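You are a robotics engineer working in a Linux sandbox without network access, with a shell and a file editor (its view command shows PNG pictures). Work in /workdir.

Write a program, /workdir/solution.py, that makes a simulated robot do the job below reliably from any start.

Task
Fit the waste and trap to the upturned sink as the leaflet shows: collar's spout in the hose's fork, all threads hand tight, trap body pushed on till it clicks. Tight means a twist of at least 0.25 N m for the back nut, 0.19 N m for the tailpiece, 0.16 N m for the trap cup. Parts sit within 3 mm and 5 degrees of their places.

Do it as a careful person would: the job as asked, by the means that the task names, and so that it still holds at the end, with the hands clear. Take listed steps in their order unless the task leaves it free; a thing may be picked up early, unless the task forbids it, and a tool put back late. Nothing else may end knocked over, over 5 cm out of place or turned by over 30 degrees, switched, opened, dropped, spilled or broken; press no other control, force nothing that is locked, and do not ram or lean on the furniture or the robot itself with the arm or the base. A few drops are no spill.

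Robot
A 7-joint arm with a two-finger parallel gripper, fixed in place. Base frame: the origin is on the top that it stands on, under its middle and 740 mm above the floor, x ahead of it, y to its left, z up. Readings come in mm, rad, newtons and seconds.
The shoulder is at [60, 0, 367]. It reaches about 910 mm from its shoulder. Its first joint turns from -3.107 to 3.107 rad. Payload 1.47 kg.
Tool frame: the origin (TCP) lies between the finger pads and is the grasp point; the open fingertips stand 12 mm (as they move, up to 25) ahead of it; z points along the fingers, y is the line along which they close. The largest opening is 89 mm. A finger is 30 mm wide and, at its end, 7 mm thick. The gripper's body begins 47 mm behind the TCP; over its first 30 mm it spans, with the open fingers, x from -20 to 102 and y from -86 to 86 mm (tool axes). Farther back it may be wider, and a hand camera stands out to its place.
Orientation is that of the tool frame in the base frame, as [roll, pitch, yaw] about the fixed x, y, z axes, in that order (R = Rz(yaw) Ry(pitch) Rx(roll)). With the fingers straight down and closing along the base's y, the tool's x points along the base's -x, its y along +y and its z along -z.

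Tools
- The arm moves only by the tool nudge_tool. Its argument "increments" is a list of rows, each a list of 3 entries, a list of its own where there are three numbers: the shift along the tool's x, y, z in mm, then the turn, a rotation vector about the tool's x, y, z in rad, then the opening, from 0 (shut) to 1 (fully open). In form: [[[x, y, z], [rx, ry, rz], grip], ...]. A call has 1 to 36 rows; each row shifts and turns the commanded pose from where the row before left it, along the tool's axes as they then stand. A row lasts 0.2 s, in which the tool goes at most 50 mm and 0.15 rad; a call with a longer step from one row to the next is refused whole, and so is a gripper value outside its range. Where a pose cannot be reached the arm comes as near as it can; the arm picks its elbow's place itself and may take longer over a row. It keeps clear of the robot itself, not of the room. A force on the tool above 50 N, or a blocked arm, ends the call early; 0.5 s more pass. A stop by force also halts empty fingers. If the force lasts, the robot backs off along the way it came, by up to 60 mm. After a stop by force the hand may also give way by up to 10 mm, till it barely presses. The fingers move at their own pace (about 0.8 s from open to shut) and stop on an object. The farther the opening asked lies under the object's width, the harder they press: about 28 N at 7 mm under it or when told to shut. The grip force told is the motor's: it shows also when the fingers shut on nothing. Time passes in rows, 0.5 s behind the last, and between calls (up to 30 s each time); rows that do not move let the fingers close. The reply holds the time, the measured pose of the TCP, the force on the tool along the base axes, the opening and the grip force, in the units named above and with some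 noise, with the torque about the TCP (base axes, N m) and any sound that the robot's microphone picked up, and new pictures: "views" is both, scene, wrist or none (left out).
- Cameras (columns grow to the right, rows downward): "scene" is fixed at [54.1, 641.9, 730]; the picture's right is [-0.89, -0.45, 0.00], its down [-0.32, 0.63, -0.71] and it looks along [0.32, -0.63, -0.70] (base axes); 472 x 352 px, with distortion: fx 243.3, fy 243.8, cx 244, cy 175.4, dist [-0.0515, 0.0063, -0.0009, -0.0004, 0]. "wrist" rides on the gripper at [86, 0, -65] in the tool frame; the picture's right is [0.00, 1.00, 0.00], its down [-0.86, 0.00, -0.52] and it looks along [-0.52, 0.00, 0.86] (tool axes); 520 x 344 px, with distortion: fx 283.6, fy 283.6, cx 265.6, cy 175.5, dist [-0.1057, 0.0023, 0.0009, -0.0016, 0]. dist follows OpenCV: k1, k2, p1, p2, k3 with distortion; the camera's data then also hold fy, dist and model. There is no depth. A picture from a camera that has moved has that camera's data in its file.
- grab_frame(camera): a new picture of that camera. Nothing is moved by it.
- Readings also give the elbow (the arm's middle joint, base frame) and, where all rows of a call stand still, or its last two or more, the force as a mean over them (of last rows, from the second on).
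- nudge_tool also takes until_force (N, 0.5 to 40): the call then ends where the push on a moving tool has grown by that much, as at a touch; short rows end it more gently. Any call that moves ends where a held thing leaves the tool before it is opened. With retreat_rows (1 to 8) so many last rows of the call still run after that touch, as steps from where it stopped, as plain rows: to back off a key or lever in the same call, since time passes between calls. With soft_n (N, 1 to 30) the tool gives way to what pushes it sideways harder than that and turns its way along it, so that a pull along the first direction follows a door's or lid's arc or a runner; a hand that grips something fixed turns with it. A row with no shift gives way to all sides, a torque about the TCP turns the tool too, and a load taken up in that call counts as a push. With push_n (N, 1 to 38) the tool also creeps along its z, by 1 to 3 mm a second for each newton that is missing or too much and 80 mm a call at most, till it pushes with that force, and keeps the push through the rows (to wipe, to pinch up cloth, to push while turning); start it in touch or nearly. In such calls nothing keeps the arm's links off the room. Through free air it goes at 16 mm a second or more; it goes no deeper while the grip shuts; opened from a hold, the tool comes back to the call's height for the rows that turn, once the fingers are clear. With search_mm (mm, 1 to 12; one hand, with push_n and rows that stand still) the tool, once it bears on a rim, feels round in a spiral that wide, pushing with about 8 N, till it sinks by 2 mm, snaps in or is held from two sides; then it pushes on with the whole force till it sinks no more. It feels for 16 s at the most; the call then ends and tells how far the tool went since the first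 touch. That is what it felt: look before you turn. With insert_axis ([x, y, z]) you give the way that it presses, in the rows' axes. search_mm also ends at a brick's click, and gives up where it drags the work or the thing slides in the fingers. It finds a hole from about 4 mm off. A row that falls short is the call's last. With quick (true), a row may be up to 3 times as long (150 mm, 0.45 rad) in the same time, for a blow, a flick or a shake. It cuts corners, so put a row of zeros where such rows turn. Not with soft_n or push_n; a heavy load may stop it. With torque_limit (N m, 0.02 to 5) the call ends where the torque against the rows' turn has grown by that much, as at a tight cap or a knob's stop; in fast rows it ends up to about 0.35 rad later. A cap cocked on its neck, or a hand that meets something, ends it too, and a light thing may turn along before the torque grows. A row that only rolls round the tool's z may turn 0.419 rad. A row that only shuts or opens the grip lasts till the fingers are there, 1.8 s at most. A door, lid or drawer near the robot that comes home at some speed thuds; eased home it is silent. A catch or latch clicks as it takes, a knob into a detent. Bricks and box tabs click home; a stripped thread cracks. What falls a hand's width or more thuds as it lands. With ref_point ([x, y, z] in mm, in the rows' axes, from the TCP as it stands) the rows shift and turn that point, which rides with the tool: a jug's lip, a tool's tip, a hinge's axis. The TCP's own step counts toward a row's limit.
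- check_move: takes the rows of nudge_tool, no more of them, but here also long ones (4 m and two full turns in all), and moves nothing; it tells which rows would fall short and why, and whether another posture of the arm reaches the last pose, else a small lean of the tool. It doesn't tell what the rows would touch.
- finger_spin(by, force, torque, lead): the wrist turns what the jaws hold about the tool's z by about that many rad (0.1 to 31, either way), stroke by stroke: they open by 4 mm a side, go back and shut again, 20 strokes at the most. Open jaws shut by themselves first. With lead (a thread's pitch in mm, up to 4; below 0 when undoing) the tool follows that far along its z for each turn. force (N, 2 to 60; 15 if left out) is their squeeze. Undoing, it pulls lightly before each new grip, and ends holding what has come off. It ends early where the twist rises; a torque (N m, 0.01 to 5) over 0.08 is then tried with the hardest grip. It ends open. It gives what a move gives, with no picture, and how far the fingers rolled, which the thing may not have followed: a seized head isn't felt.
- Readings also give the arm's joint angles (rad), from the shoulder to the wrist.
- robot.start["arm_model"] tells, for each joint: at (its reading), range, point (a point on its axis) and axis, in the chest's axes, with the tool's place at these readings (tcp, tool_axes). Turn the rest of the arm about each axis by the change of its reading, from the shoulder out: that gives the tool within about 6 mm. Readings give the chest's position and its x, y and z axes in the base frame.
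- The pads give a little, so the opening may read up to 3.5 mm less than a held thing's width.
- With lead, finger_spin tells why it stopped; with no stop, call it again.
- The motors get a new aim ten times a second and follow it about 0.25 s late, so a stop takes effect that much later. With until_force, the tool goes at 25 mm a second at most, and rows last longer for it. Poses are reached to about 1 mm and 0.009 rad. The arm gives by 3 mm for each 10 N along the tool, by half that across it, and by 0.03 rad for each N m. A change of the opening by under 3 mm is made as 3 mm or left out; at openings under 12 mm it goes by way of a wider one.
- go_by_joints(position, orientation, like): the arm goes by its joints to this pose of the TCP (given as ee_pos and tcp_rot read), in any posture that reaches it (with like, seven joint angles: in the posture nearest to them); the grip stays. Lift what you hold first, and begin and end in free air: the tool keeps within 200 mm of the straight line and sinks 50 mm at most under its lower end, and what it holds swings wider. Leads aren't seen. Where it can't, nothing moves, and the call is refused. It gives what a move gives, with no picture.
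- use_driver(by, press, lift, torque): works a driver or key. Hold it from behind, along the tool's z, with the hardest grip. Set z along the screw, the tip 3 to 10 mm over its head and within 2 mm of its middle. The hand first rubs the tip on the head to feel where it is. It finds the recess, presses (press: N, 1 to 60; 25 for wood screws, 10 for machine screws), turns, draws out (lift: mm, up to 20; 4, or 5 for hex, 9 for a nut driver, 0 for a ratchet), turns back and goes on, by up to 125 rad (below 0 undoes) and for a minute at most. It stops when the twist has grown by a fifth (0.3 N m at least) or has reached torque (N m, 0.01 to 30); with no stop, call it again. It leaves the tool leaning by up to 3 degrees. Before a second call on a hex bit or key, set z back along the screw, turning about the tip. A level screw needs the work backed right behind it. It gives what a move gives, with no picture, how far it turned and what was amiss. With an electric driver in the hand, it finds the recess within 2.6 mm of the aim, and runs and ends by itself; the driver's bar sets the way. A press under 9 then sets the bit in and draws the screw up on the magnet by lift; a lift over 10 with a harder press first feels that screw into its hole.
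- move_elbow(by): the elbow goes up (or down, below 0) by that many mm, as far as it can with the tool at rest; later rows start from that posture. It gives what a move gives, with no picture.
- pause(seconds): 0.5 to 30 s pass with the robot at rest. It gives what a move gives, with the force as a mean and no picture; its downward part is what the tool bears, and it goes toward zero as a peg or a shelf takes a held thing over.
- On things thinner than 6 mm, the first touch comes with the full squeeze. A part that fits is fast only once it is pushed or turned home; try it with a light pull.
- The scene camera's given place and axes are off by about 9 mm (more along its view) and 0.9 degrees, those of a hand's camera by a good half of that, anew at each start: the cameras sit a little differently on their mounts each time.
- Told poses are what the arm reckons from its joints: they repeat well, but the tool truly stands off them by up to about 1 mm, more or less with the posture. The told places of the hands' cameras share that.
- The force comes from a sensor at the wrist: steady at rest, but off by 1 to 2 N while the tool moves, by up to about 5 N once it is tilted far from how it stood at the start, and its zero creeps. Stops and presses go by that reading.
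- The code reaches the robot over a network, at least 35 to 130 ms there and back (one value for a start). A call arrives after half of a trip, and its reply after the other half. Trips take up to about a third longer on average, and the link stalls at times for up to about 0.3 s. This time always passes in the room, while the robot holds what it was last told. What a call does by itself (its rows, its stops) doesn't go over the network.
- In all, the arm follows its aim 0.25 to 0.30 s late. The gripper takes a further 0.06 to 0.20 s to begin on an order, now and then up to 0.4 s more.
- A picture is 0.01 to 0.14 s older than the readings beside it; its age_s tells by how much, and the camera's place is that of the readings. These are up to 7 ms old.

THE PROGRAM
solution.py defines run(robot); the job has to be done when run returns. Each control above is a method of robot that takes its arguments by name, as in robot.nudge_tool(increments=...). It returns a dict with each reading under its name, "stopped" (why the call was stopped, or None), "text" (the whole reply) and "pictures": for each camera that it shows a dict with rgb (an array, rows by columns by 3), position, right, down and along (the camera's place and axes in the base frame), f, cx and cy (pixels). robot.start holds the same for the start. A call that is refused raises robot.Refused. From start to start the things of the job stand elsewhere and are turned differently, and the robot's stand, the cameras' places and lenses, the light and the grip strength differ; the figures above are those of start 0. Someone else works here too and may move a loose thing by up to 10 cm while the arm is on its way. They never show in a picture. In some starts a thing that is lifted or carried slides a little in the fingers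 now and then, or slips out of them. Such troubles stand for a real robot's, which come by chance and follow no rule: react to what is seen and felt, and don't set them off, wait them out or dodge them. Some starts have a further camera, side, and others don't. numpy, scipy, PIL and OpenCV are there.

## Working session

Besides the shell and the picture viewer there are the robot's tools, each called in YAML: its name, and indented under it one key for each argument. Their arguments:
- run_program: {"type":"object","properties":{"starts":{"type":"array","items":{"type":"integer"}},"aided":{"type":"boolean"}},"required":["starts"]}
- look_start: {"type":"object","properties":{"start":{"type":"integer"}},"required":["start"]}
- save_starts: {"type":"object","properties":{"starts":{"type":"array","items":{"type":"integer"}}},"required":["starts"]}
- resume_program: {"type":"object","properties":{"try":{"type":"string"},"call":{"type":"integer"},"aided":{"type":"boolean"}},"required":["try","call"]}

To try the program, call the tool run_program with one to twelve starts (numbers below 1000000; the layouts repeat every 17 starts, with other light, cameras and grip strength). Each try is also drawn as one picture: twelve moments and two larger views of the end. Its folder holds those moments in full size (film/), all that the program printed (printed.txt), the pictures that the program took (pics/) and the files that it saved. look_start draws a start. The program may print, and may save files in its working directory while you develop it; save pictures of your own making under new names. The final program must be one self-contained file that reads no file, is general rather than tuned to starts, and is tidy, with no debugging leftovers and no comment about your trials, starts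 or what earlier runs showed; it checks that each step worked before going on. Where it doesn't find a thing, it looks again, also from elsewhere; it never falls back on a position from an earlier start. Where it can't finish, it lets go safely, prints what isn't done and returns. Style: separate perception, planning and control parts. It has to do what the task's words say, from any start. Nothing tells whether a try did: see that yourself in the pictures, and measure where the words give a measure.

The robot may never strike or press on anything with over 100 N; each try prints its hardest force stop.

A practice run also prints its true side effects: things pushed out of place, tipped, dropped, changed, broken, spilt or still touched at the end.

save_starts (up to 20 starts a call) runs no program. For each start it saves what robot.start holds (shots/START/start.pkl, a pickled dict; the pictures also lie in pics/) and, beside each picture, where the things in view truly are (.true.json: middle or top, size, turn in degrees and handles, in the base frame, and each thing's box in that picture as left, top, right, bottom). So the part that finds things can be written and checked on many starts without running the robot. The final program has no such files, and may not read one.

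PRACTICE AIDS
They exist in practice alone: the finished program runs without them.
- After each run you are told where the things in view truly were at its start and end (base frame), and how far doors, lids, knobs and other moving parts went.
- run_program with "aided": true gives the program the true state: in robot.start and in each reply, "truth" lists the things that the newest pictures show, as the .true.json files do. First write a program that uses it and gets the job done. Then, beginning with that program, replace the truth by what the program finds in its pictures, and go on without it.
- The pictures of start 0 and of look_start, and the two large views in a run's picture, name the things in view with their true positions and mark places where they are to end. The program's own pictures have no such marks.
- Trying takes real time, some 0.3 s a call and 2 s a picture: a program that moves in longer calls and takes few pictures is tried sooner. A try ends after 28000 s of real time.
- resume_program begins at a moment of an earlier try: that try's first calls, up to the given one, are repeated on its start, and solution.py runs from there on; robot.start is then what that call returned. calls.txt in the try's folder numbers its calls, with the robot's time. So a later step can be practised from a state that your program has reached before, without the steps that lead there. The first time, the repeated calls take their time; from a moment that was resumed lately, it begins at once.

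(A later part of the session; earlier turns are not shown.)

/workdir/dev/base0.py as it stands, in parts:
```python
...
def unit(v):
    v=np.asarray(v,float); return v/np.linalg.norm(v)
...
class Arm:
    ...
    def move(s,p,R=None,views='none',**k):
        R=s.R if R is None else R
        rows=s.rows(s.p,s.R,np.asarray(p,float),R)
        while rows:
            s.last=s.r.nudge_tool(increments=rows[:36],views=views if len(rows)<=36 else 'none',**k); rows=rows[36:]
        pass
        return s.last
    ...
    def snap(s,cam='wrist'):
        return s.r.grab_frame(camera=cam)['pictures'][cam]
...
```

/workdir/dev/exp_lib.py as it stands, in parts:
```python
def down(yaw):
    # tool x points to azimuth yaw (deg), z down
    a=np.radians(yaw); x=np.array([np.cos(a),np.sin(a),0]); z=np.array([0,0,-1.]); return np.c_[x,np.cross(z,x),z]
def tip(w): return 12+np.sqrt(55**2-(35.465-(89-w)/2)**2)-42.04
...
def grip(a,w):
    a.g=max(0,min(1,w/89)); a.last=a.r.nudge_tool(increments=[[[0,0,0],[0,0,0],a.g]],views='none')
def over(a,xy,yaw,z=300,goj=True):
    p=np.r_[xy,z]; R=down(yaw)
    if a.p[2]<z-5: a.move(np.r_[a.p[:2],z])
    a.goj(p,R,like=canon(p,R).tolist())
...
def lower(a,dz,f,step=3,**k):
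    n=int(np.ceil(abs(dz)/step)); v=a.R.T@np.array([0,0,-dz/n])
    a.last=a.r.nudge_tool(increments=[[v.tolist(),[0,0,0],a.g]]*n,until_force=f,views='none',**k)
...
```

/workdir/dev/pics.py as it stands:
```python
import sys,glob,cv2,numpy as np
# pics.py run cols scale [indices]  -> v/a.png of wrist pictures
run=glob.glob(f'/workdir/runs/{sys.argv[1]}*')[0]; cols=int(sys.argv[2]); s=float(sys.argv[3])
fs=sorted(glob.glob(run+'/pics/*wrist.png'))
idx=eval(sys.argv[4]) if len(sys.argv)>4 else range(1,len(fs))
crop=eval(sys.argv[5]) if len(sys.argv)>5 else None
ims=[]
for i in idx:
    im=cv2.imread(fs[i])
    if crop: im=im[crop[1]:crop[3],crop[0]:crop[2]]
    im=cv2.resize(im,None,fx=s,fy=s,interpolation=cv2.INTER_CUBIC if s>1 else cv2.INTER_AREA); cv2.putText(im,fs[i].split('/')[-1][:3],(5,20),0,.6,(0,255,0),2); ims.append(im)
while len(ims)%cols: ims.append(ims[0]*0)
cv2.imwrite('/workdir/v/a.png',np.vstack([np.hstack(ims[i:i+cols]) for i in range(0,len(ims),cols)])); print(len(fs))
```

View /workdir/v/a.png

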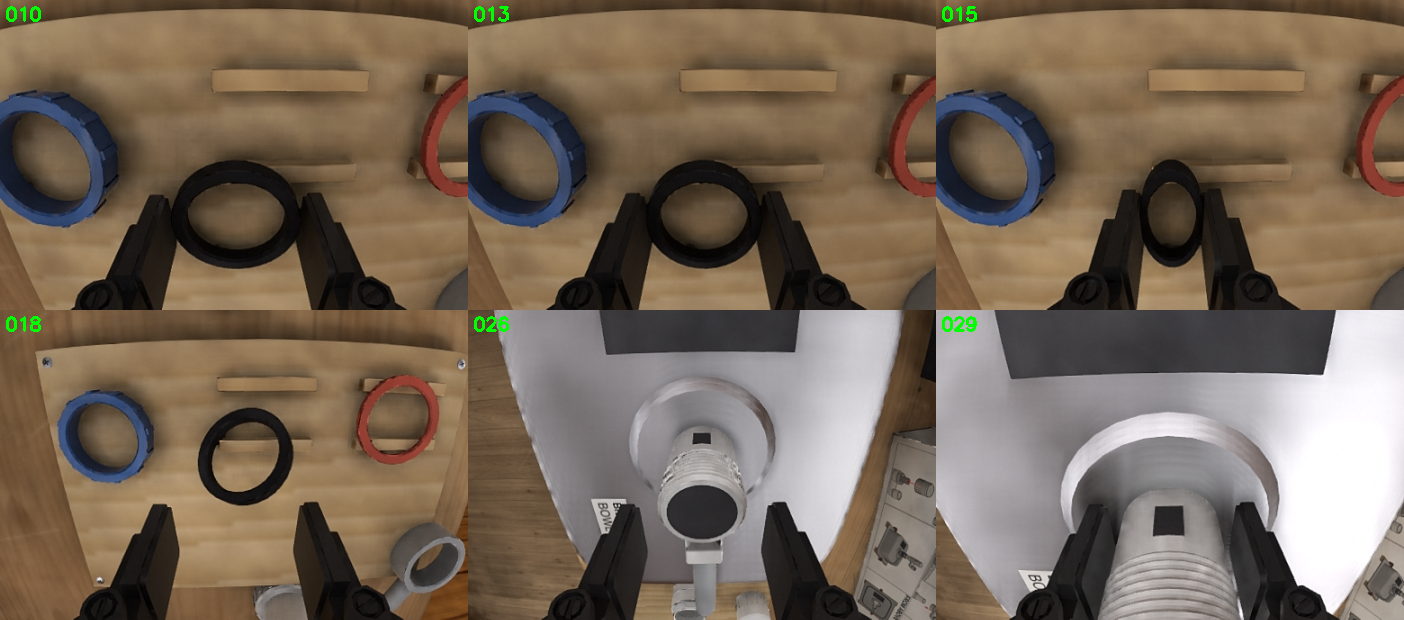

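```bash
cd /workdir; cat >> dev/exp_lib.py <<'E'
def pick(a,name,c,yaw,w0,w1,zt,n=(0,0,1),wd=58):
    # c: point on the axis at fingertip level
    n=unit(n); over(a,c[:2],yaw); grip(a,w0)
    z=-n; y=unit(np.cross(z,down(yaw)[:,0])); R=np.c_[np.cross(y,z),y,z]
    p=np.array(c)+n*(tip(wd)+zt)
    a.move(p+n*70,R); a.move(p,R); grip(a,w1); st(a,name+' grip'); a.move(p+[0,0,80],R); st(a,'lift'); a.snap(); tr(a,name)
def st(a,tag,extra=True):
    L=a.last; t=L['text'].split('\n')
    keep=[l for l in t if not l.startswith(('clock','ee_pos','tcp_rot','ft_force','torque:','width','gripper_force','joint','elbow','chest'))]
    s='|'.join(keep).replace('the force on the tool changed by as much as was asked; the commanded pose now lies on the row\'s line, as far along as the tool got','TOUCH')
    print(tag,np.round(a.p,1),'F',L['ft_force'],'T',L['torque'],'w',L['width'],L['gripper_force'],s)
def tr(a,name):
    for cam in ('wrist','scene'):
      for t in a.r.grab_frame(camera=cam)['truth']:
        if t['name']==name: print('   truth',name,t['centre'],t['yaw'],t['tilt']); return
E
cat dev/base0.py dev/exp_lib.py > solution.py; cat >> solution.py <<'E'
def run(robot):
    a=Arm(robot)
    pick(a,'waste seal',[343.6,-80.2,27.2],90,72,55.5,-3,[-0.02,-0.18,0.98])
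    over(a,W,270,z=260); st(a,'over'); tr(a,'waste seal')
    a.move(np.r_[W,228],down(270)); lower(a,75,4); st(a,'low'); tr(a,'waste seal')
    grip(a,75); a.move(np.r_[W,260]); tr(a,'waste seal')
    pick(a,'overflow collar',[505.8,-156.7,18],-116+180,76,0,4)
    over(a,W,270,z=270); a.move(np.r_[W,230],down(270)); lower(a,75,5); st(a,'low'); tr(a,'overflow collar')
    grip(a,75); a.move(np.r_[W,260]); tr(a,'overflow collar')
    pick(a,'fibre washer',[451,-42.3,26],90,72,0,-3)
    over(a,W,270,z=270); a.move(np.r_[W,228],down(270)); lower(a,75,5); st(a,'low'); tr(a,'fibre washer')
    grip(a,75); a.move(np.r_[W,260]); tr(a,'fibre washer')
E
```

```text
(no output)
```

run_program:
  starts: [35]
  aided: true

```text
start 35: the program ran to its end; ended at 77 s after 51 calls; force stops 4, the hardest at 77 N; side effects: none; picture: runs/009_start35/film.png
truly, at the start (base frame, mm): waste seal middle [344.0, -81.0, 27.0], turned 93.0 degrees; overflow collar middle [500.0, -169.0, 29.0], turned -116.0 degrees; fibre washer middle [451.0, -43.0, 28.0], turned 93.0 degrees; dip tube middle [468.0, 564.0, 54.0], turned 96.0 degrees; back nut middle [263.0, -51.0, 25.0], turned 8.0 degrees; tailpiece middle [389.0, -215.0, 33.0], turned 1.0 degrees; trap body middle [365.0, 595.0, 60.0], turned 90.0 degrees; trap cup middle [257.0, 633.0, 44.0], turned 97.0 degrees
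truly, at the end (base frame, mm): waste seal middle [345.0, -79.0, 27.0], turned 91.0 degrees; overflow collar middle [340.0, 274.0, 153.0], turned 89.0 degrees; fibre washer middle [438.0, 24.0, 13.0], turned 5.0 degrees; dip tube middle [468.0, 564.0, 54.0], turned 96.0 degrees; back nut middle [263.0, -51.0, 25.0], turned 8.0 degrees; tailpiece middle [389.0, -215.0, 33.0], turned 1.0 degrees; trap body middle [365.0, 595.0, 60.0], turned 90.0 degrees; trap cup middle [257.0, 633.0, 44.0], turned 97.0 degrees
waste seal grip [343.9 -83.4  45.2] F [0.0, 0.0, 0.0] T [0.0, -0.01, 0.01] w 54.4 0.0 mean force: [0.02, -0.06, 0.12]
lift [342.3 -83.5 125. ] F [-0.7, 0.1, 0.0] T [-0.02, -0.1, -0.03] w 56.3 0.7 
   truth waste seal [343.0, -81.0, 44.0] 93.0 10
over [340.  260.5 259.7] F [-0.3, -0.4, 0.0] T [0.05, -0.06, 0.01] w 55.7 0.1 
   truth waste seal [345.0, -79.0, 27.0] 91.0 10
low [338.5 260.  159.8] F [-0.2, 0.1, 0.9] T [0.0, -0.01, 0.02] w 55.7 0.0 stopped in row 25: TOUCH
   truth waste seal [345.0, -79.0, 27.0] 91.0 10
   truth waste seal [345.0, -79.0, 27.0] 91.0 10
overflow collar grip [ 505.6 -156.5   42.9] F [-0.3, 0.0, 0.3] T [0.0, -0.03, 0.0] w 57.9 28.1 mean force: [-0.25, -0.02, 0.27]
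lift [ 505.1 -156.7  123.3] F [-0.2, -0.2, -0.4] T [0.03, -0.04, -0.01] w 57.9 27.8 
   truth overflow collar [500.0, -169.0, 109.0] -116.0 0
low [339.9 261.1 179.8] F [0.6, -0.5, 0.2] T [0.01, -0.04, -0.05] w 57.6 26.8 stopped in row 19: TOUCH
   truth overflow collar [339.0, 274.0, 167.0] 94.0 2
   truth overflow collar [340.0, 274.0, 153.0] 89.0 6
fibre washer grip [454.5 -42.   45.4] F [2.7, 0.6, 4.7] T [-0.1, 0.18, 0.02] w 59.5 27.3 mean force: [4.18, 0.15, 0.83]
lift [454.6 -42.1  45.8] F [-0.6, 0.1, -2.8] T [0.09, -1.16, -0.02] w 59.5 26.7 stops so far: 1, the hardest at 53 N|stopped in row 2: the force on the tool passed its limit at 53 N (the readings are from after the stop); the commanded pose is now the measured one
   truth fibre washer [454.0, -43.0, 28.0] 93.0 0
low [442.9  64.5 124.2] F [0.3, -1.3, -0.2] T [-0.05, -0.08, -0.01] w 57.9 26.4 stops so far: 4, the hardest at 77 N|stopped in row 3: TOUCH
   truth fibre washer [442.0, 63.0, 105.0] 5.0 5
   truth fibre washer [438.0, 24.0, 13.0] 5.0 158
```

```bash
cd /workdir; cat dev/base0.py dev/exp_lib.py > solution.py; cat >> solution.py <<'E'
def run(robot):
    a=Arm(robot)
    n=unit([-0.02,-0.18,0.98]); c=np.array([343.6,-80.2,27.2])
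    over(a,c[:2],90); grip(a,72)
    z=-n; y=unit(np.cross(z,down(90)[:,0])); R=np.c_[np.cross(y,z),y,z]
    p=c+n*(tip(52)-4); a.move(p+n*70,R); a.move(p,R)
    for w in (62,58,54,50,46):
        grip(a,w); a.last=robot.pause(seconds=0.5); print(w,a.last['width'],a.last['gripper_force'])
    a.move(p+[0,0,80],R); st(a,'lift'); tr(a,'waste seal')
    over(a,W,270,z=260); st(a,'over'); tr(a,'waste seal')
    a.move(np.r_[W,228],down(270)); tr(a,'waste seal'); lower(a,75,3); st(a,'low'); tr(a,'waste seal')
    for w in (50,54,58,62):
        grip(a,w); st(a,'open'); tr(a,'waste seal')
    grip(a,75); a.move(np.r_[W,260]); tr(a,'waste seal')
E
```

```text
(no output)
```

run_program:
  starts: [35]
  aided: true

```text
start 35: the program ran to its end; ended at 40 s after 34 calls; force stops 0; side effects: none; picture: runs/010_start35/film.png
truly, at the start (base frame, mm): waste seal middle [344.0, -81.0, 27.0], turned 93.0 degrees; overflow collar middle [500.0, -169.0, 29.0], turned -116.0 degrees; fibre washer middle [451.0, -43.0, 28.0], turned 93.0 degrees; dip tube middle [468.0, 564.0, 54.0], turned 96.0 degrees; back nut middle [263.0, -51.0, 25.0], turned 8.0 degrees; tailpiece middle [389.0, -215.0, 33.0], turned 1.0 degrees; trap body middle [365.0, 595.0, 60.0], turned 90.0 degrees; trap cup middle [257.0, 633.0, 44.0], turned 97.0 degrees
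truly, at the end (base frame, mm): waste seal middle [154.0, -126.0, 4.0], turned -34.0 degrees; overflow collar middle [500.0, -169.0, 29.0], turned -116.0 degrees; fibre washer middle [451.0, -43.0, 28.0], turned 93.0 degrees; dip tube middle [468.0, 564.0, 54.0], turned 96.0 degrees; tailpiece middle [389.0, -215.0, 33.0], turned 1.0 degrees; trap body middle [365.0, 595.0, 60.0], turned 90.0 degrees; trap cup middle [257.0, 633.0, 44.0], turned 97.0 degrees
62 62.1 0.0
58 57.9 0.0
54 54.4 1.2
50 49.6 1.0
46 46.1 1.4
lift [342.9 -83.4 125.4] F [-0.1, 0.4, 0.0] T [-0.07, -0.04, -0.01] w 46.7 1.4 
   truth waste seal [344.0, -81.0, 102.0] 93.0 10
over [339.2 260.1 260.1] F [0.0, 0.0, 0.0] T [0.0, -0.01, -0.01] w 45.4 0.2 
   truth waste seal [154.0, -126.0, 4.0] -34.0 180
   truth waste seal [154.0, -126.0, 4.0] -34.0 180
low [339.7 260.2 161.5] F [-0.4, 0.0, 1.1] T [0.0, -0.04, 0.0] w 45.4 0.1 stopped in row 24: TOUCH
   truth waste seal [154.0, -126.0, 4.0] -34.0 180
open [339.7 260.2 161.4] F [-0.1, -0.3, 0.5] T [0.05, -0.02, 0.01] w 49.6 0.1 mean force: [-0.17, -0.12, 0.29]
   truth waste seal [154.0, -126.0, 4.0] -34.0 180
open [339.7 260.2 161.4] F [-0.2, -0.2, 0.1] T [0.03, -0.03, 0.01] w 53.8 0.0 mean force: [-0.11, -0.05, 0.19]
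   truth waste seal [154.0, -126.0, 4.0] -34.0 180
open [339.7 260.2 161.3] F [-0.4, -0.1, 0.1] T [0.02, -0.07, 0.01] w 57.6 0.0 mean force: [-0.13, -0.07, 0.17]
   truth waste seal [154.0, -126.0, 4.0] -34.0 180
open [339.7 260.2 161.3] F [-0.1, -0.2, 0.3] T [0.03, -0.02, 0.01] w 61.4 0.0 mean force: [-0.1, -0.08, 0.18]
   truth waste seal [154.0, -126.0, 4.0] -34.0 180
   truth waste seal [154.0, -126.0, 4.0] -34.0 180
```

```bash
cd /workdir; python3 dev/pics.py 010 3 0.9 "[1,2,3,4,6,-1]"
```

```text
10
```

View /workdir/v/a.png

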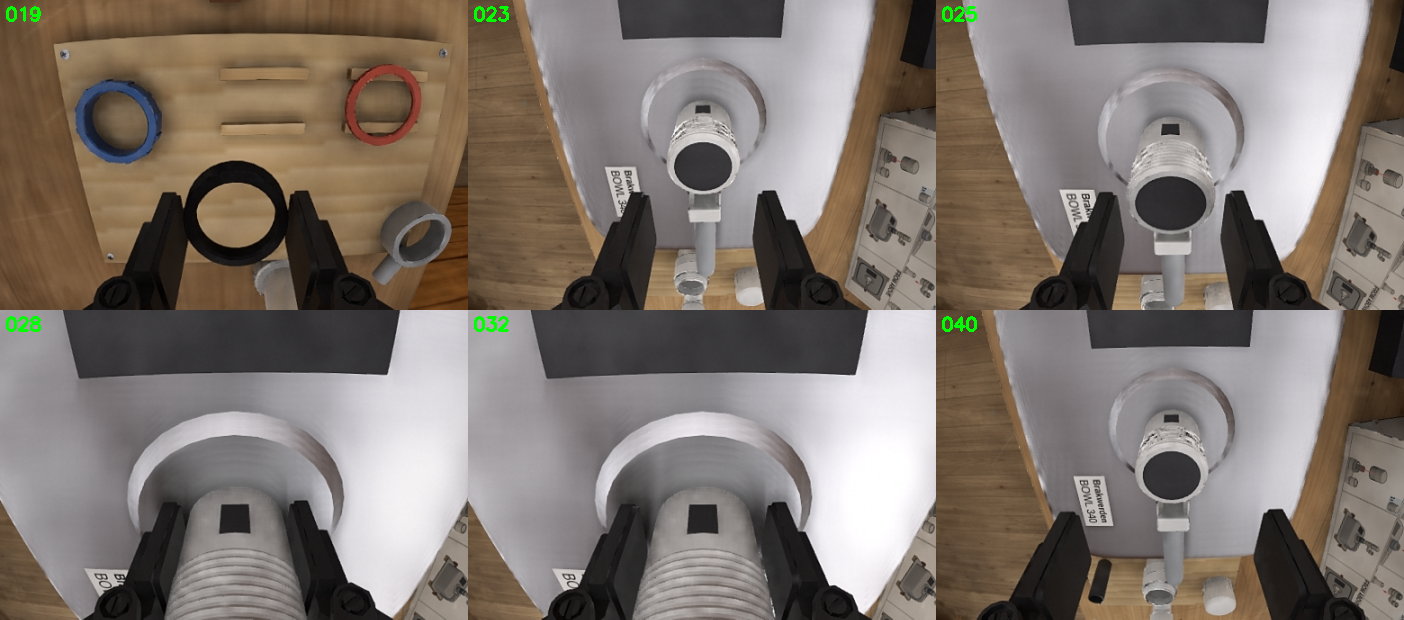

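```bash
cd /workdir; cat dev/base0.py dev/exp_lib.py > solution.py; cat >> solution.py <<'E'
def run(robot):
    a=Arm(robot)
    n=unit([-0.02,-0.18,0.98]); c=np.array([343.6,-80.2,27.2])
    over(a,c[:2],90); grip(a,28)
    z=-n; y=unit(np.cross(z,down(90)[:,0])); R=np.c_[np.cross(y,z),y,z]
    p=c+n*(tip(12)-3)+y*23; a.move(p+n*70,R); a.move(p,R); a.snap()
    grip(a,0); st(a,'pinch')
    a.move(p+[0,0,80],R); st(a,'lift'); tr(a,'waste seal')
    R=down(270); xy=W+R[:2,1]*23
    over(a,xy,270,z=260); st(a,'over'); tr(a,'waste seal')
    a.move(np.r_[xy,230],R); tr(a,'waste seal'); lower(a,15,3,1.5); st(a,'low'); tr(a,'waste seal')
    grip(a,24); st(a,'open'); tr(a,'waste seal')
    a.move(np.r_[xy,260]); tr(a,'waste seal')
E
```

```text
(no output)
```

run_program:
  starts: [35]
  aided: true

```text
start 35: the program ran to its end; ended at 22 s after 19 calls; force stops 0; side effects: none; picture: runs/011_start35/film.png
truly, at the start (base frame, mm): waste seal middle [344.0, -81.0, 27.0], turned 93.0 degrees; overflow collar middle [500.0, -169.0, 29.0], turned -116.0 degrees; fibre washer middle [451.0, -43.0, 28.0], turned 93.0 degrees; dip tube middle [468.0, 564.0, 54.0], turned 96.0 degrees; back nut middle [263.0, -51.0, 25.0], turned 8.0 degrees; tailpiece middle [389.0, -215.0, 33.0], turned 1.0 degrees; trap body middle [365.0, 595.0, 60.0], turned 90.0 degrees; trap cup middle [257.0, 633.0, 44.0], turned 97.0 degrees
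truly, at the end (base frame, mm): waste seal middle [340.0, 261.0, 142.0], turned -94.0 degrees; overflow collar middle [500.0, -169.0, 29.0], turned -116.0 degrees; fibre washer middle [451.0, -43.0, 28.0], turned 93.0 degrees; dip tube middle [468.0, 564.0, 54.0], turned 96.0 degrees; tailpiece middle [389.0, -215.0, 33.0], turned 1.0 degrees; trap body middle [365.0, 595.0, 60.0], turned 90.0 degrees; trap cup middle [257.0, 633.0, 44.0], turned 97.0 degrees
pinch [365.6 -83.2  48.4] F [-0.1, -0.1, 0.2] T [0.0, -0.02, 0.0] w 11.5 28.3 mean force: [0.06, -0.14, 0.06]
lift [365.6 -84.  129.4] F [-0.1, 0.0, 0.2] T [0.0, -0.04, 0.0] w 11.5 28.4 
   truth waste seal [344.0, -81.0, 108.0] 90.0 10
over [316.6 260.1 260. ] F [0.0, 0.0, 0.2] T [0.0, -0.02, 0.0] w 11.5 28.0 
   truth waste seal [340.0, 260.0, 239.0] -90.0 1
   truth waste seal [340.0, 261.0, 209.0] -90.0 1
low [316. 261. 222.] F [-0.1, -0.1, 0.7] T [-0.01, -0.01, 0.0] w 11.5 27.8 stopped in row 8: TOUCH
   truth waste seal [339.0, 261.0, 201.0] -90.0 1
open [316. 261. 222.] F [0.0, 0.1, 0.3] T [-0.01, 0.0, 0.01] w 24.0 0.0 mean force: [-0.13, 0.08, 0.45]
   truth waste seal [340.0, 261.0, 142.0] -94.0 0
   truth waste seal [340.0, 261.0, 142.0] -94.0 0
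```

```bash
cd /workdir; python3 dev/pics.py 011 3 0.9 "[1,2,3,5,6,-1]"
```

```text
8
```

View /workdir/v/a.png

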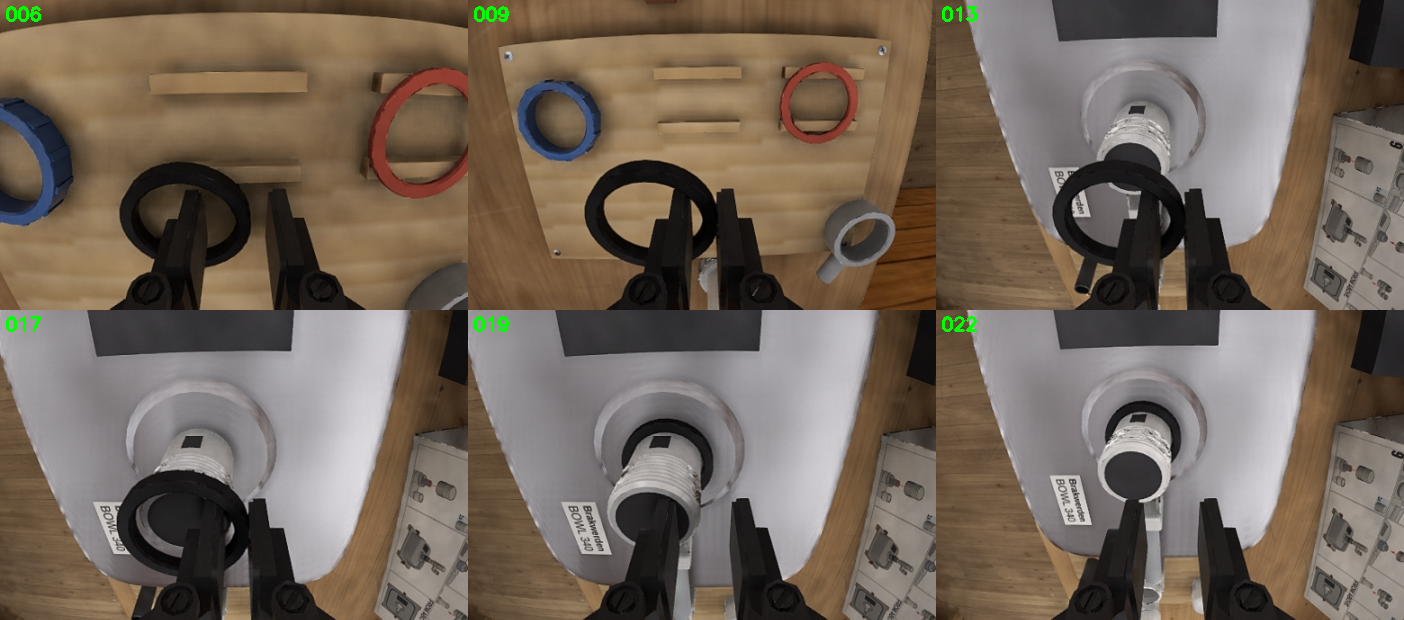

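```bash
cd /workdir; sed -i 's/^W=np.array.*/W=np.array([339.6,260.2])/' dev/exp_lib.py; cat dev/base0.py dev/exp_lib.py > solution.py; cat >> solution.py <<'E'
def run(robot):
    a=Arm(robot); a.g=a.last['width']/89
    pick(a,'overflow collar',[505.8,-156.7,18],-116+180,76,0,4)
    over(a,W,270,z=270); a.move(np.r_[W,230],down(270)); tr(a,'overflow collar'); lower(a,75,5); st(a,'low'); tr(a,'overflow collar')
    grip(a,75); a.move(np.r_[W,260]); tr(a,'overflow collar')
    pick(a,'fibre washer',[451,-42.3,26],181,72,0,-3)
    over(a,W,270,z=270); a.move(np.r_[W,228],down(270)); lower(a,75,5); st(a,'low'); tr(a,'fibre washer')
    grip(a,75); a.move(np.r_[W,260]); tr(a,'fibre washer')
    pick(a,'back nut',[263,-50.7,18],90,72,0,3)
    over(a,W,270,z=270); a.move(np.r_[W,230],down(270)); lower(a,50,5,2); st(a,'low'); tr(a,'back nut')
E
```

```text
(no output)
```

resume_program:
  try: "011_start35"
  call: 19
  aided: true

```text
start 35: the program crashed; ended at 51 s after 19 calls; force stops 0; side effects: none; picture: runs/012_start35/film.png
truly, at the start (base frame, mm): waste seal middle [344.0, -81.0, 27.0], turned 93.0 degrees; overflow collar middle [500.0, -169.0, 29.0], turned -116.0 degrees; fibre washer middle [451.0, -43.0, 28.0], turned 93.0 degrees; dip tube middle [468.0, 564.0, 54.0], turned 96.0 degrees; back nut middle [263.0, -51.0, 25.0], turned 8.0 degrees; tailpiece middle [389.0, -215.0, 33.0], turned 1.0 degrees; trap body middle [365.0, 595.0, 60.0], turned 90.0 degrees; trap cup middle [257.0, 633.0, 44.0], turned 97.0 degrees
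truly, at the end (base frame, mm): waste seal middle [340.0, 261.0, 142.0], turned -94.0 degrees; overflow collar middle [340.0, 275.0, 157.0], turned 90.0 degrees; fibre washer middle [451.0, -43.0, 28.0], turned 93.0 degrees; dip tube middle [468.0, 564.0, 54.0], turned 96.0 degrees; tailpiece middle [389.0, -215.0, 33.0], turned 1.0 degrees; trap body middle [365.0, 595.0, 60.0], turned 90.0 degrees; trap cup middle [257.0, 633.0, 44.0], turned 97.0 degrees
overflow collar grip [ 505.6 -155.5   43. ] F [-0.4, 0.0, 0.4] T [0.0, -0.06, 0.02] w 57.9 27.5 mean force: [-0.24, -0.08, 0.19]
lift [ 505.9 -156.9  123.1] F [-0.4, 0.1, -0.3] T [-0.01, -0.07, 0.01] w 57.9 27.5 
   truth overflow collar [500.0, -170.0, 110.0] -116.0 1
   truth overflow collar [340.0, 275.0, 217.0] 90.0 1
low [339.5 260.  171. ] F [0.0, 0.2, 0.9] T [-0.05, -0.05, 0.01] w 57.9 28.3 stopped in row 22: TOUCH
   truth overflow collar [340.0, 275.0, 157.0] 90.0 1
   truth overflow collar [340.0, 275.0, 157.0] 90.0 0
Traceback (most recent call last):
  File "solution.py", line 111, in run
    pick(a,'fibre washer',[451,-42.3,26],181,72,0,-3)
    ~~~~^^^^^^^^^^^^^^^^^^^^^^^^^^^^^^^^^^^^^^^^^^^^^
  File "solution.py", line 93, in pick
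    n=unit(n); over(a,c[:2],yaw); grip(a,w0)
               ~~~~^^^^^^^^^^^^^
  File "solution.py", line 84, in over
    a.goj(p,R,like=canon(p,R).tolist())
                   ^^^^^^^^^^^^^^^^^
AttributeError: 'NoneType' object has no attribute 'tolist'
```

```bash
cd /workdir; cat dev/base0.py dev/exp_lib.py > solution.py; cat >> solution.py <<'E'
def run(robot):
    a=Arm(robot); a.g=a.last['width']/89
    pick(a,'fibre washer',[451,-42.3,26],1,72,0,-3)
    over(a,W,270,z=270); a.move(np.r_[W,228],down(270)); lower(a,75,5); st(a,'low'); tr(a,'fibre washer')
    grip(a,75); a.move(np.r_[W,260]); tr(a,'fibre washer')
    pick(a,'back nut',[263,-50.7,18],90,72,0,3)
    over(a,W,270,z=270); a.move(np.r_[W,230],down(270)); lower(a,50,5,2); st(a,'low'); tr(a,'back nut')
    for i in range(3):
        a.last=robot.finger_spin(by=12,force=15,torque=0.32,lead=3); st(a,'spin'); tr(a,'back nut')
E
tail -1 runs/012_start35/calls.txt
```

```text
38 51.4 s nudge_tool
```

resume_program:
  try: "012_start35"
  call: 38
  aided: true

```text
start 35: the program ran to its end; ended at 220 s after 36 calls; force stops 0; side effects: none; picture: runs/013_start35/film.png
truly, at the start (base frame, mm): waste seal middle [344.0, -81.0, 27.0], turned 93.0 degrees; overflow collar middle [500.0, -169.0, 29.0], turned -116.0 degrees; fibre washer middle [451.0, -43.0, 28.0], turned 93.0 degrees; dip tube middle [468.0, 564.0, 54.0], turned 96.0 degrees; back nut middle [263.0, -51.0, 25.0], turned 8.0 degrees; tailpiece middle [389.0, -215.0, 33.0], turned 1.0 degrees; trap body middle [365.0, 595.0, 60.0], turned 90.0 degrees; trap cup middle [257.0, 633.0, 44.0], turned 97.0 degrees
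truly, at the end (base frame, mm): waste seal middle [340.0, 261.0, 142.0], turned -94.0 degrees; overflow collar middle [340.0, 274.0, 157.0], turned 91.0 degrees; fibre washer middle [340.0, 260.0, 170.0], turned 2.0 degrees; dip tube middle [468.0, 564.0, 54.0], turned 96.0 degrees; back nut middle [340.0, 260.0, 179.0], turned -174.0 degrees; tailpiece middle [389.0, -215.0, 33.0], turned 1.0 degrees; trap body middle [365.0, 595.0, 60.0], turned 90.0 degrees; trap cup middle [257.0, 633.0, 44.0], turned 97.0 degrees
fibre washer grip [450.4 -42.9  44.2] F [-0.3, 0.0, 0.3] T [0.0, -0.04, 0.0] w 57.9 28.2 mean force: [-0.18, 0.09, 0.09]
lift [451.  -41.7 124.2] F [-0.1, -0.1, -0.1] T [0.01, -0.03, 0.0] w 57.9 27.9 
   truth fibre washer [452.0, -42.0, 108.0] 93.0 0
low [339.9 260.3 188.3] F [-0.2, -0.2, 0.6] T [0.0, -0.01, 0.02] w 57.9 27.6 stopped in row 15: TOUCH
   truth fibre washer [340.0, 260.0, 172.0] 2.0 0
   truth fibre washer [340.0, 260.0, 170.0] 2.0 0
back nut grip [262.8 -51.3  42.4] F [-0.4, 0.4, 0.1] T [-0.05, -0.07, 0.01] w 56.3 28.3 mean force: [-0.21, 0.15, 0.21]
lift [262.  -51.  121.8] F [0.0, 0.3, -0.5] T [-0.03, 0.0, -0.01] w 56.3 28.2 
   truth back nut [263.0, -50.0, 105.0] 8.0 0
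low [339.8 259.9 208.4] F [0.0, 0.4, 0.6] T [-0.02, 0.03, 0.02] w 56.3 27.3 stopped in row 13: TOUCH
   truth back nut [340.0, 260.0, 191.0] -171.0 0
spin [339.3 260.3 203.7] F [-0.1, 0.1, -0.1] T [-0.01, -0.04, 0.0] w 70.4 0.2 mean force: [-0.12, 0.05, 0.07]|fingers rolled: 12.008|strokes: 5
   truth back nut [340.0, 260.0, 185.0] -138.0 0
spin [339.5 260.  198.3] F [-0.3, 0.4, 0.0] T [-0.06, -0.05, 0.01] w 70.1 0.1 mean force: [-0.04, 0.51, 0.02]|fingers rolled: 12.008|strokes: 5
   truth back nut [340.0, 260.0, 179.0] -103.0 0
spin [339.5 259.8 198.1] F [0.0, 0.2, 0.1] T [-0.05, -0.01, 0.0] w 69.4 0.1 mean force: [-0.04, 0.26, 0.05]|fingers rolled: 1.082|strokes: 3|stopped: the twist at the wrist rose to the torque asked for
   truth back nut [340.0, 260.0, 179.0] -174.0 0
```

```bash
cd /workdir; cat >> dev/exp_lib.py <<'E'
def spin(a,name,tq,by=12,n=4,force=15):
    for i in range(n):
        a.last=a.r.finger_spin(by=by,force=force,torque=tq,lead=3); st(a,'spin'); tr(a,name); a.g=a.last['width']/89
        if 'stopped:' in a.last['text']: break
def pick2(a,name,p,yaw,w0,zover=250):
    over(a,p[:2],yaw,z=zover); grip(a,w0); R=down(yaw)
    a.move(np.array(p)+[0,0,60],R); a.move(p,R); grip(a,0); st(a,name+' grip'); a.move(np.array(p)+[0,0,90],R); st(a,'lift'); tr(a,name)
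def carry(a,xy,yaw,z):
    a.move(np.r_[a.p[:2]*0.9,z]); over(a,xy,yaw,z)
E
cat dev/base0.py dev/exp_lib.py > solution.py; cat >> solution.py <<'E'
def run(robot):
    a=Arm(robot); a.g=a.last['width']/89
    pick2(a,'tailpiece',[388.7,-214.6,56],90,60,300)
    carry(a,W,270,300); a.move(np.r_[W,262],down(270)); lower(a,50,5,2); st(a,'low'); tr(a,'tailpiece')
    spin(a,'tailpiece',0.26)
    a.move(np.r_[W,330])
    pick2(a,'trap body',[365,560.3,74],90,80,330)
    carry(a,W,90,360); a.move(np.r_[W,316],down(90)); tr(a,'trap body'); lower(a,50,4,2); st(a,'low'); tr(a,'trap body')
    for f in (8,16,24,32):
        lower(a,20,f,1); st(a,'push%d'%f); tr(a,'trap body')
        if 'click' in a.last['text']: break
E
tail -1 runs/013_start35/calls.txt
```

```text
74 220.4 s grab_frame
```

resume_program:
  try: "013_start35"
  call: 74
  aided: true

```text
start 35: the program ran to its end; ended at 363 s after 39 calls; force stops 0; side effects: sk trap is still touched; picture: runs/014_start35/film.png
truly, at the start (base frame, mm): waste seal middle [344.0, -81.0, 27.0], turned 93.0 degrees; overflow collar middle [500.0, -169.0, 29.0], turned -116.0 degrees; fibre washer middle [451.0, -43.0, 28.0], turned 93.0 degrees; dip tube middle [468.0, 564.0, 54.0], turned 96.0 degrees; back nut middle [263.0, -51.0, 25.0], turned 8.0 degrees; tailpiece middle [389.0, -215.0, 33.0], turned 1.0 degrees; trap body middle [365.0, 595.0, 60.0], turned 90.0 degrees; trap cup middle [257.0, 633.0, 44.0], turned 97.0 degrees
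truly, at the end (base frame, mm): overflow collar middle [340.0, 274.0, 157.0], turned 91.0 degrees; dip tube middle [468.0, 564.0, 54.0], turned 96.0 degrees; back nut middle [340.0, 260.0, 179.0], turned 175.0 degrees; tailpiece middle [340.0, 260.0, 221.0], turned -166.0 degrees; trap body middle [340.0, 295.0, 276.0], turned 91.0 degrees; trap cup middle [257.0, 633.0, 44.0], turned 97.0 degrees
tailpiece grip [ 388.7 -214.6   56.1] F [-0.3, 0.2, 0.5] T [-0.02, -0.04, 0.01] w 40.0 27.7 mean force: [-0.22, 0.37, 0.55]
lift [ 388.6 -214.3  145.6] F [0.6, 0.2, -0.3] T [-0.05, 0.07, 0.01] w 40.0 27.8 
   truth tailpiece [389.0, -215.0, 123.0] 2.0 0
low [339.8 259.7 252.6] F [0.2, 0.6, 0.6] T [-0.09, 0.0, 0.01] w 39.7 28.5 stopped in row 7: TOUCH
   truth tailpiece [340.0, 260.0, 230.0] -174.0 0
spin [339.8 259.7 247. ] F [0.3, 0.4, 0.3] T [-0.06, 0.04, 0.02] w 58.9 0.1 mean force: [0.05, 0.38, 0.18]|fingers rolled: 12.008|strokes: 5
   truth tailpiece [340.0, 260.0, 224.0] -141.0 0
spin [339.4 260.  244.1] F [0.1, 0.3, 0.1] T [-0.05, 0.01, 0.01] w 58.9 0.0 mean force: [0.16, 0.43, 0.16]|fingers rolled: 6.44|strokes: 4|stopped: the twist at the wrist rose to the torque asked for
   truth tailpiece [340.0, 260.0, 221.0] -166.0 0
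trap body grip [365.1 560.   73.1] F [0.5, 0.5, 0.2] T [-0.08, 0.06, 0.0] w 57.9 27.9 mean force: [0.25, 0.46, 0.28]
lift [365.  559.9 164.6] F [0.0, 0.4, -0.7] T [-0.1, -0.02, -0.01] w 57.9 27.8 
   truth trap body [365.0, 595.0, 152.0] 91.0 0
   truth trap body [339.0, 295.0, 303.0] 91.0 0
low [339.6 260.  305.5] F [0.3, 0.3, -0.8] T [-0.13, -0.01, 0.01] w 57.9 27.9 stopped in row 7: TOUCH
   truth trap body [339.0, 295.0, 292.0] 91.0 0
push8 [339.9 260.4 289.8] F [-0.4, -3.6, 6.3] T [-0.06, 0.0, 0.04] w 57.9 27.6 
   truth trap body [339.0, 295.0, 277.0] 91.0 0
push16 [340.  260.3 289.9] F [-0.6, -0.6, 1.4] T [-0.04, -0.05, 0.01] w 57.9 27.9 stopped in row 8: TOUCH
   truth trap body [339.0, 295.0, 277.0] 91.0 0
push24 [339.9 260.4 289.8] F [-0.6, -0.4, 1.9] T [-0.05, -0.04, 0.02] w 57.9 28.2 stopped in row 13: TOUCH
   truth trap body [339.0, 295.0, 277.0] 91.0 0
push32 [339.9 262.2 281.5] F [-7.3, -5.3, 21.9] T [-0.24, 0.22, -0.02] w 57.9 27.8 heard: snap
   truth trap body [340.0, 295.0, 276.0] 91.0 0
```

```bash
cd /workdir; tail -1 runs/014_start35/calls.txt
```

```text
113 362.8 s grab_frame
```

```bash
cd /workdir; cat dev/base0.py dev/exp_lib.py > solution.py; cat >> solution.py <<'E'
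def run(robot):
    a=Arm(robot); a.g=a.last['width']/89
    a.move(a.p+[0,0,7]); grip(a,80); a.move(np.r_[W,370]); tr(a,'trap body')
    a.move([420,500,300],down(90))
    pick2(a,'dip tube',[468,564,92],50,50,200)
    a.move([420,480,330],down(90)); over(a,W,0,400); tr(a,'dip tube'); a.move(np.r_[W,385],down(0)); 
    lower(a,70,3,2); st(a,'low'); tr(a,'dip tube')
    for f in (6,12,20):
        lower(a,20,f,1); st(a,'push%d'%f); tr(a,'dip tube')
        if 'heard' in a.last['text']: break
    grip(a,50); a.move(np.r_[W,400]); tr(a,'dip tube')
    over(a,[257,600],90,330)
    pick2(a,'trap cup',[256.6,633,60],90,80,250)
    a.move([300,520,330],down(90)); over(a,W,0,420); a.move(np.r_[W,385],down(0)); lower(a,70,4,2); st(a,'low'); tr(a,'trap cup')
    spin(a,'trap cup',0.22); tr(a,'trap body')
    a.move(np.r_[W,420]); tr(a,'trap cup')
E
```

```text
(no output)
```

resume_program:
  try: "014_start35"
  call: 113
  aided: true

```text
start 35: the program ran to its end; ended at 512 s after 49 calls; force stops 0; side effects: none; picture: runs/015_start35/film.png
truly, at the start (base frame, mm): waste seal middle [344.0, -81.0, 27.0], turned 93.0 degrees; overflow collar middle [500.0, -169.0, 29.0], turned -116.0 degrees; fibre washer middle [451.0, -43.0, 28.0], turned 93.0 degrees; dip tube middle [468.0, 564.0, 54.0], turned 96.0 degrees; back nut middle [263.0, -51.0, 25.0], turned 8.0 degrees; tailpiece middle [389.0, -215.0, 33.0], turned 1.0 degrees; trap body middle [365.0, 595.0, 60.0], turned 90.0 degrees; trap cup middle [257.0, 633.0, 44.0], turned 97.0 degrees
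truly, at the end (base frame, mm): overflow collar middle [340.0, 274.0, 157.0], turned 91.0 degrees; back nut middle [340.0, 260.0, 179.0], turned 175.0 degrees; tailpiece middle [340.0, 260.0, 221.0], turned -174.0 degrees; trap body middle [344.0, 294.0, 276.0], turned 83.0 degrees; trap cup middle [340.0, 260.0, 318.0], turned 8.0 degrees
   truth trap body [339.0, 295.0, 276.0] 91.0 0
dip tube grip [468.  564.6  92.2] F [-0.1, 0.2, -0.1] T [-0.03, -0.02, 0.01] w 25.3 28.0 mean force: [0.07, 0.3, 0.11]
lift [468.4 563.6 182.7] F [-0.1, 0.2, 0.6] T [-0.03, -0.04, 0.01] w 25.3 28.1 
   truth dip tube [468.0, 563.0, 145.0] 96.0 0
   truth dip tube [338.0, 260.0, 362.0] 46.0 0
low [340.6 260.8 331.9] F [0.2, -0.2, 0.7] T [0.03, 0.0, 0.01] w 25.3 28.2 stopped in row 29: TOUCH
   truth dip tube [340.0, 260.0, 294.0] 46.0 1
push6 [340.5 260.6 331.8] F [0.2, 0.1, 0.6] T [-0.04, 0.01, 0.01] w 25.3 28.0 stopped in row 5: TOUCH
   truth dip tube [340.0, 260.0, 294.0] 46.0 0
push12 [340.6 260.6 331.8] F [0.1, 0.1, 0.5] T [-0.01, 0.03, 0.02] w 25.3 27.6 stopped in row 9: TOUCH
   truth dip tube [340.0, 260.0, 294.0] 46.0 0
push20 [341.  260.7 331.8] F [0.3, 0.5, 0.6] T [-0.06, 0.02, 0.02] w 25.3 27.7 stopped in row 12: TOUCH
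   truth dip tube [340.0, 260.0, 294.0] 46.0 0
   truth dip tube [340.0, 260.0, 294.0] 46.0 0
trap cup grip [257.2 633.2  60.5] F [0.0, 0.3, 0.4] T [-0.07, -0.01, 0.01] w 58.2 28.0 mean force: [0.12, 0.25, 0.4]
lift [256.3 631.6 150.2] F [0.1, 0.0, -0.4] T [-0.02, 0.01, 0.02] w 58.2 27.7 
   truth trap cup [256.0, 632.0, 134.0] 97.0 0
low [340.3 260.2 343.5] F [0.5, -0.3, 0.6] T [-0.05, 0.01, 0.0] w 58.2 28.1 stopped in row 22: TOUCH
   truth trap cup [340.0, 260.0, 327.0] 7.0 0
spin [339.9 260.2 337.9] F [0.4, 0.0, 0.2] T [-0.02, 0.04, 0.02] w 72.3 0.1 mean force: [0.18, 0.18, 0.07]|fingers rolled: 12.008|strokes: 6
   truth trap cup [340.0, 260.0, 321.0] 39.0 0
spin [339.8 260.  335.8] F [0.0, 0.2, 0.0] T [-0.04, 0.01, 0.02] w 72.3 0.1 mean force: [-0.02, 0.36, 0.04]|fingers rolled: 6.388|strokes: 5|stopped: the twist at the wrist rose to the torque asked for
   truth trap cup [340.0, 260.0, 318.0] 8.0 0
   truth trap body [344.0, 294.0, 276.0] 83.0 0
   truth trap cup [340.0, 260.0, 318.0] 8.0 0
```

```bash
cd /workdir; tail -1 runs/015_start35/calls.txt
```

```text
162 511.7 s grab_frame
```

```bash
cd /workdir
grep -n spin runs/015_start35/calls.txt
cat >> dev/exp_lib.py <<'E'
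def curve(a,name,step,n):
    grip(a,0); out=[]
    def tz(k=3):
        v=[]
        for i in range(k):
            a.last=a.r.nudge_tool(increments=[[[0,0,0],[0,0,0],0]],views='none'); v.append(a.last['torque'][2])
        return np.mean(v)
    def yaw():
        T={t['name']:t['yaw'] for t in a.r.grab_frame(camera='scene')['truth']}
        return [T.get(k) for k in name]
    print('t0 %.3f'%tz(),yaw(),a.last['joint angles'][6])
    for i in range(n):
        a.last=a.r.nudge_tool(increments=[[[0,0,step/2*3/6.28],[0,0,step/2],0]]*2,views='none'); h=[l for l in a.last['text'].split('\n') if 'heard' in l]
        print('%.0f T %.3f'%(np.degrees(step*(i+1)),tz()),yaw(),h)
E
cat dev/base0.py dev/exp_lib.py > solution.py; cat >> solution.py <<'E'
def run(robot):
    a=Arm(robot); a.g=a.last['width']/89
    a.move(a.p,down(300))
    curve(a,['back nut'],np.radians(12),16)
E
```

```text
69:69 147.1 s finger_spin
71:71 198.2 s finger_spin
73:73 221.1 s finger_spin
88:88 292.3 s finger_spin
90:90 329.2 s finger_spin
156:156 471.8 s finger_spin
158:158 510.4 s finger_spin
```

```bash
cd /workdir; cat >> dev/exp_lib.py <<'E'
def wind(a,j7):
    d=j7-a.last['joint angles'][6]; n=int(np.ceil(abs(d)/.4))
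    a.last=a.r.nudge_tool(increments=[[[0,0,0],[0,0,d/n],a.g]]*n,views='none')
E
cat dev/base0.py dev/exp_lib.py > solution.py; cat >> solution.py <<'E'
def run(robot):
    a=Arm(robot); a.g=a.last['width']/89
    wind(a,-2.5)
    curve(a,['back nut'],np.radians(12),22)
E
```

```text
(no output)
```

resume_program:
  try: "015_start35"
  call: 71
  aided: true

```text
start 35: the program ran to its end; ended at 286 s after 116 calls; force stops 0; side effects: sk washer is still touched; sk nut is still touched; picture: runs/016_start35/film.png
truly, at the start (base frame, mm): waste seal middle [344.0, -81.0, 27.0], turned 93.0 degrees; overflow collar middle [500.0, -169.0, 29.0], turned -116.0 degrees; fibre washer middle [451.0, -43.0, 28.0], turned 93.0 degrees; dip tube middle [468.0, 564.0, 54.0], turned 96.0 degrees; back nut middle [263.0, -51.0, 25.0], turned 8.0 degrees; tailpiece middle [389.0, -215.0, 33.0], turned 1.0 degrees; trap body middle [365.0, 595.0, 60.0], turned 90.0 degrees; trap cup middle [257.0, 633.0, 44.0], turned 97.0 degrees
truly, at the end (base frame, mm): waste seal middle [339.0, 261.0, 142.0], turned -96.0 degrees; overflow collar middle [339.0, 274.0, 157.0], turned 88.0 degrees; fibre washer middle [340.0, 260.0, 170.0], turned 7.0 degrees; dip tube middle [468.0, 564.0, 54.0], turned 96.0 degrees; back nut middle [340.0, 260.0, 179.0], turned 155.0 degrees; tailpiece middle [389.0, -215.0, 33.0], turned 1.0 degrees; trap body middle [365.0, 595.0, 60.0], turned 90.0 degrees; trap cup middle [257.0, 633.0, 44.0], turned 97.0 degrees; leaflet middle [-36.0, 493.0, 133.0], turned 100.0 degrees
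t0 0.013 [-101.0] -2.477
12 T -0.007 [-113.0] []
24 T 0.040 [-125.0] []
36 T 0.040 [-137.0] []
48 T 0.027 [-149.0] []
60 T 0.083 [-161.0] []
72 T 0.113 [-173.0] []
84 T 0.253 [175.0] []
96 T 0.647 [164.0] []
108 T 0.757 [160.0] []
120 T 0.417 [159.0] []
132 T 0.600 [159.0] []
144 T 0.487 [158.0] []
156 T 0.057 [158.0] []
168 T 0.767 [158.0] []
180 T 0.327 [158.0] []
192 T 0.457 [157.0] []
204 T 0.623 [157.0] []
216 T 0.260 [157.0] []
228 T 0.777 [156.0] []
240 T 0.450 [156.0] []
252 T 0.040 [156.0] []
264 T 0.580 [155.0] []
```

```bash
cd /workdir; cat dev/base0.py dev/exp_lib.py > solution.py; cat >> solution.py <<'E'
def run(robot):
    a=Arm(robot); a.g=a.last['width']/89
    cup=a.p[2]>300; name=['trap cup','trap body','tailpiece'] if cup else ['tailpiece','back nut']
    wind(a,-2.5); grip(a,0)
    a.last=robot.nudge_tool(increments=[[[0,0,.1],[0,0,.21],0]]*24,views='none'); grip(a,72); wind(a,-2.5)
    curve(a,name,np.radians(8),22)
E
```

```text
(no output)
```

resume_program:
  try: "015_start35"
  call: 88
  aided: true

```text
start 35: the program ran to its end; ended at 393 s after 120 calls; force stops 0; side effects: sk tail is still touched; picture: runs/017_start35/film.png
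truly, at the start (base frame, mm): waste seal middle [344.0, -81.0, 27.0], turned 93.0 degrees; overflow collar middle [500.0, -169.0, 29.0], turned -116.0 degrees; fibre washer middle [451.0, -43.0, 28.0], turned 93.0 degrees; dip tube middle [468.0, 564.0, 54.0], turned 96.0 degrees; back nut middle [263.0, -51.0, 25.0], turned 8.0 degrees; tailpiece middle [389.0, -215.0, 33.0], turned 1.0 degrees; trap body middle [365.0, 595.0, 60.0], turned 90.0 degrees; trap cup middle [257.0, 633.0, 44.0], turned 97.0 degrees
truly, at the end (base frame, mm): waste seal middle [340.0, 261.0, 142.0], turned -94.0 degrees; overflow collar middle [340.0, 274.0, 157.0], turned 91.0 degrees; fibre washer middle [340.0, 260.0, 170.0], turned 2.0 degrees; dip tube middle [468.0, 564.0, 54.0], turned 96.0 degrees; back nut middle [340.0, 260.0, 179.0], turned 175.0 degrees; tailpiece middle [340.0, 260.0, 221.0], turned -179.0 degrees; trap body middle [365.0, 595.0, 60.0], turned 90.0 degrees; trap cup middle [257.0, 633.0, 44.0], turned 97.0 degrees
t0 0.000 [-75.0, 175.0] -2.4
8 T 0.040 [-83.0, 175.0] []
16 T 0.017 [-91.0, 175.0] []
24 T 0.030 [-99.0, 175.0] []
32 T 0.003 [-107.0, 175.0] []
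40 T 0.003 [-114.0, 175.0] []
48 T 0.030 [-123.0, 175.0] []
56 T 0.020 [-130.0, 175.0] []
64 T 0.037 [-139.0, 175.0] []
72 T 0.050 [-146.0, 175.0] []
80 T 0.097 [-155.0, 175.0] []
88 T 0.187 [-162.0, 175.0] []
96 T 0.300 [-170.0, 175.0] []
104 T 0.340 [-178.0, 175.0] []
112 T 0.720 [-179.0, 175.0] []
120 T 0.393 [-179.0, 175.0] []
128 T 0.290 [-179.0, 175.0] []
136 T 0.647 [-179.0, 175.0] []
144 T 0.557 [-179.0, 175.0] []
152 T 0.440 [-179.0, 175.0] []
160 T 0.183 [-179.0, 175.0] []
168 T 0.787 [-179.0, 175.0] []
176 T 0.523 [-179.0, 175.0] []
```

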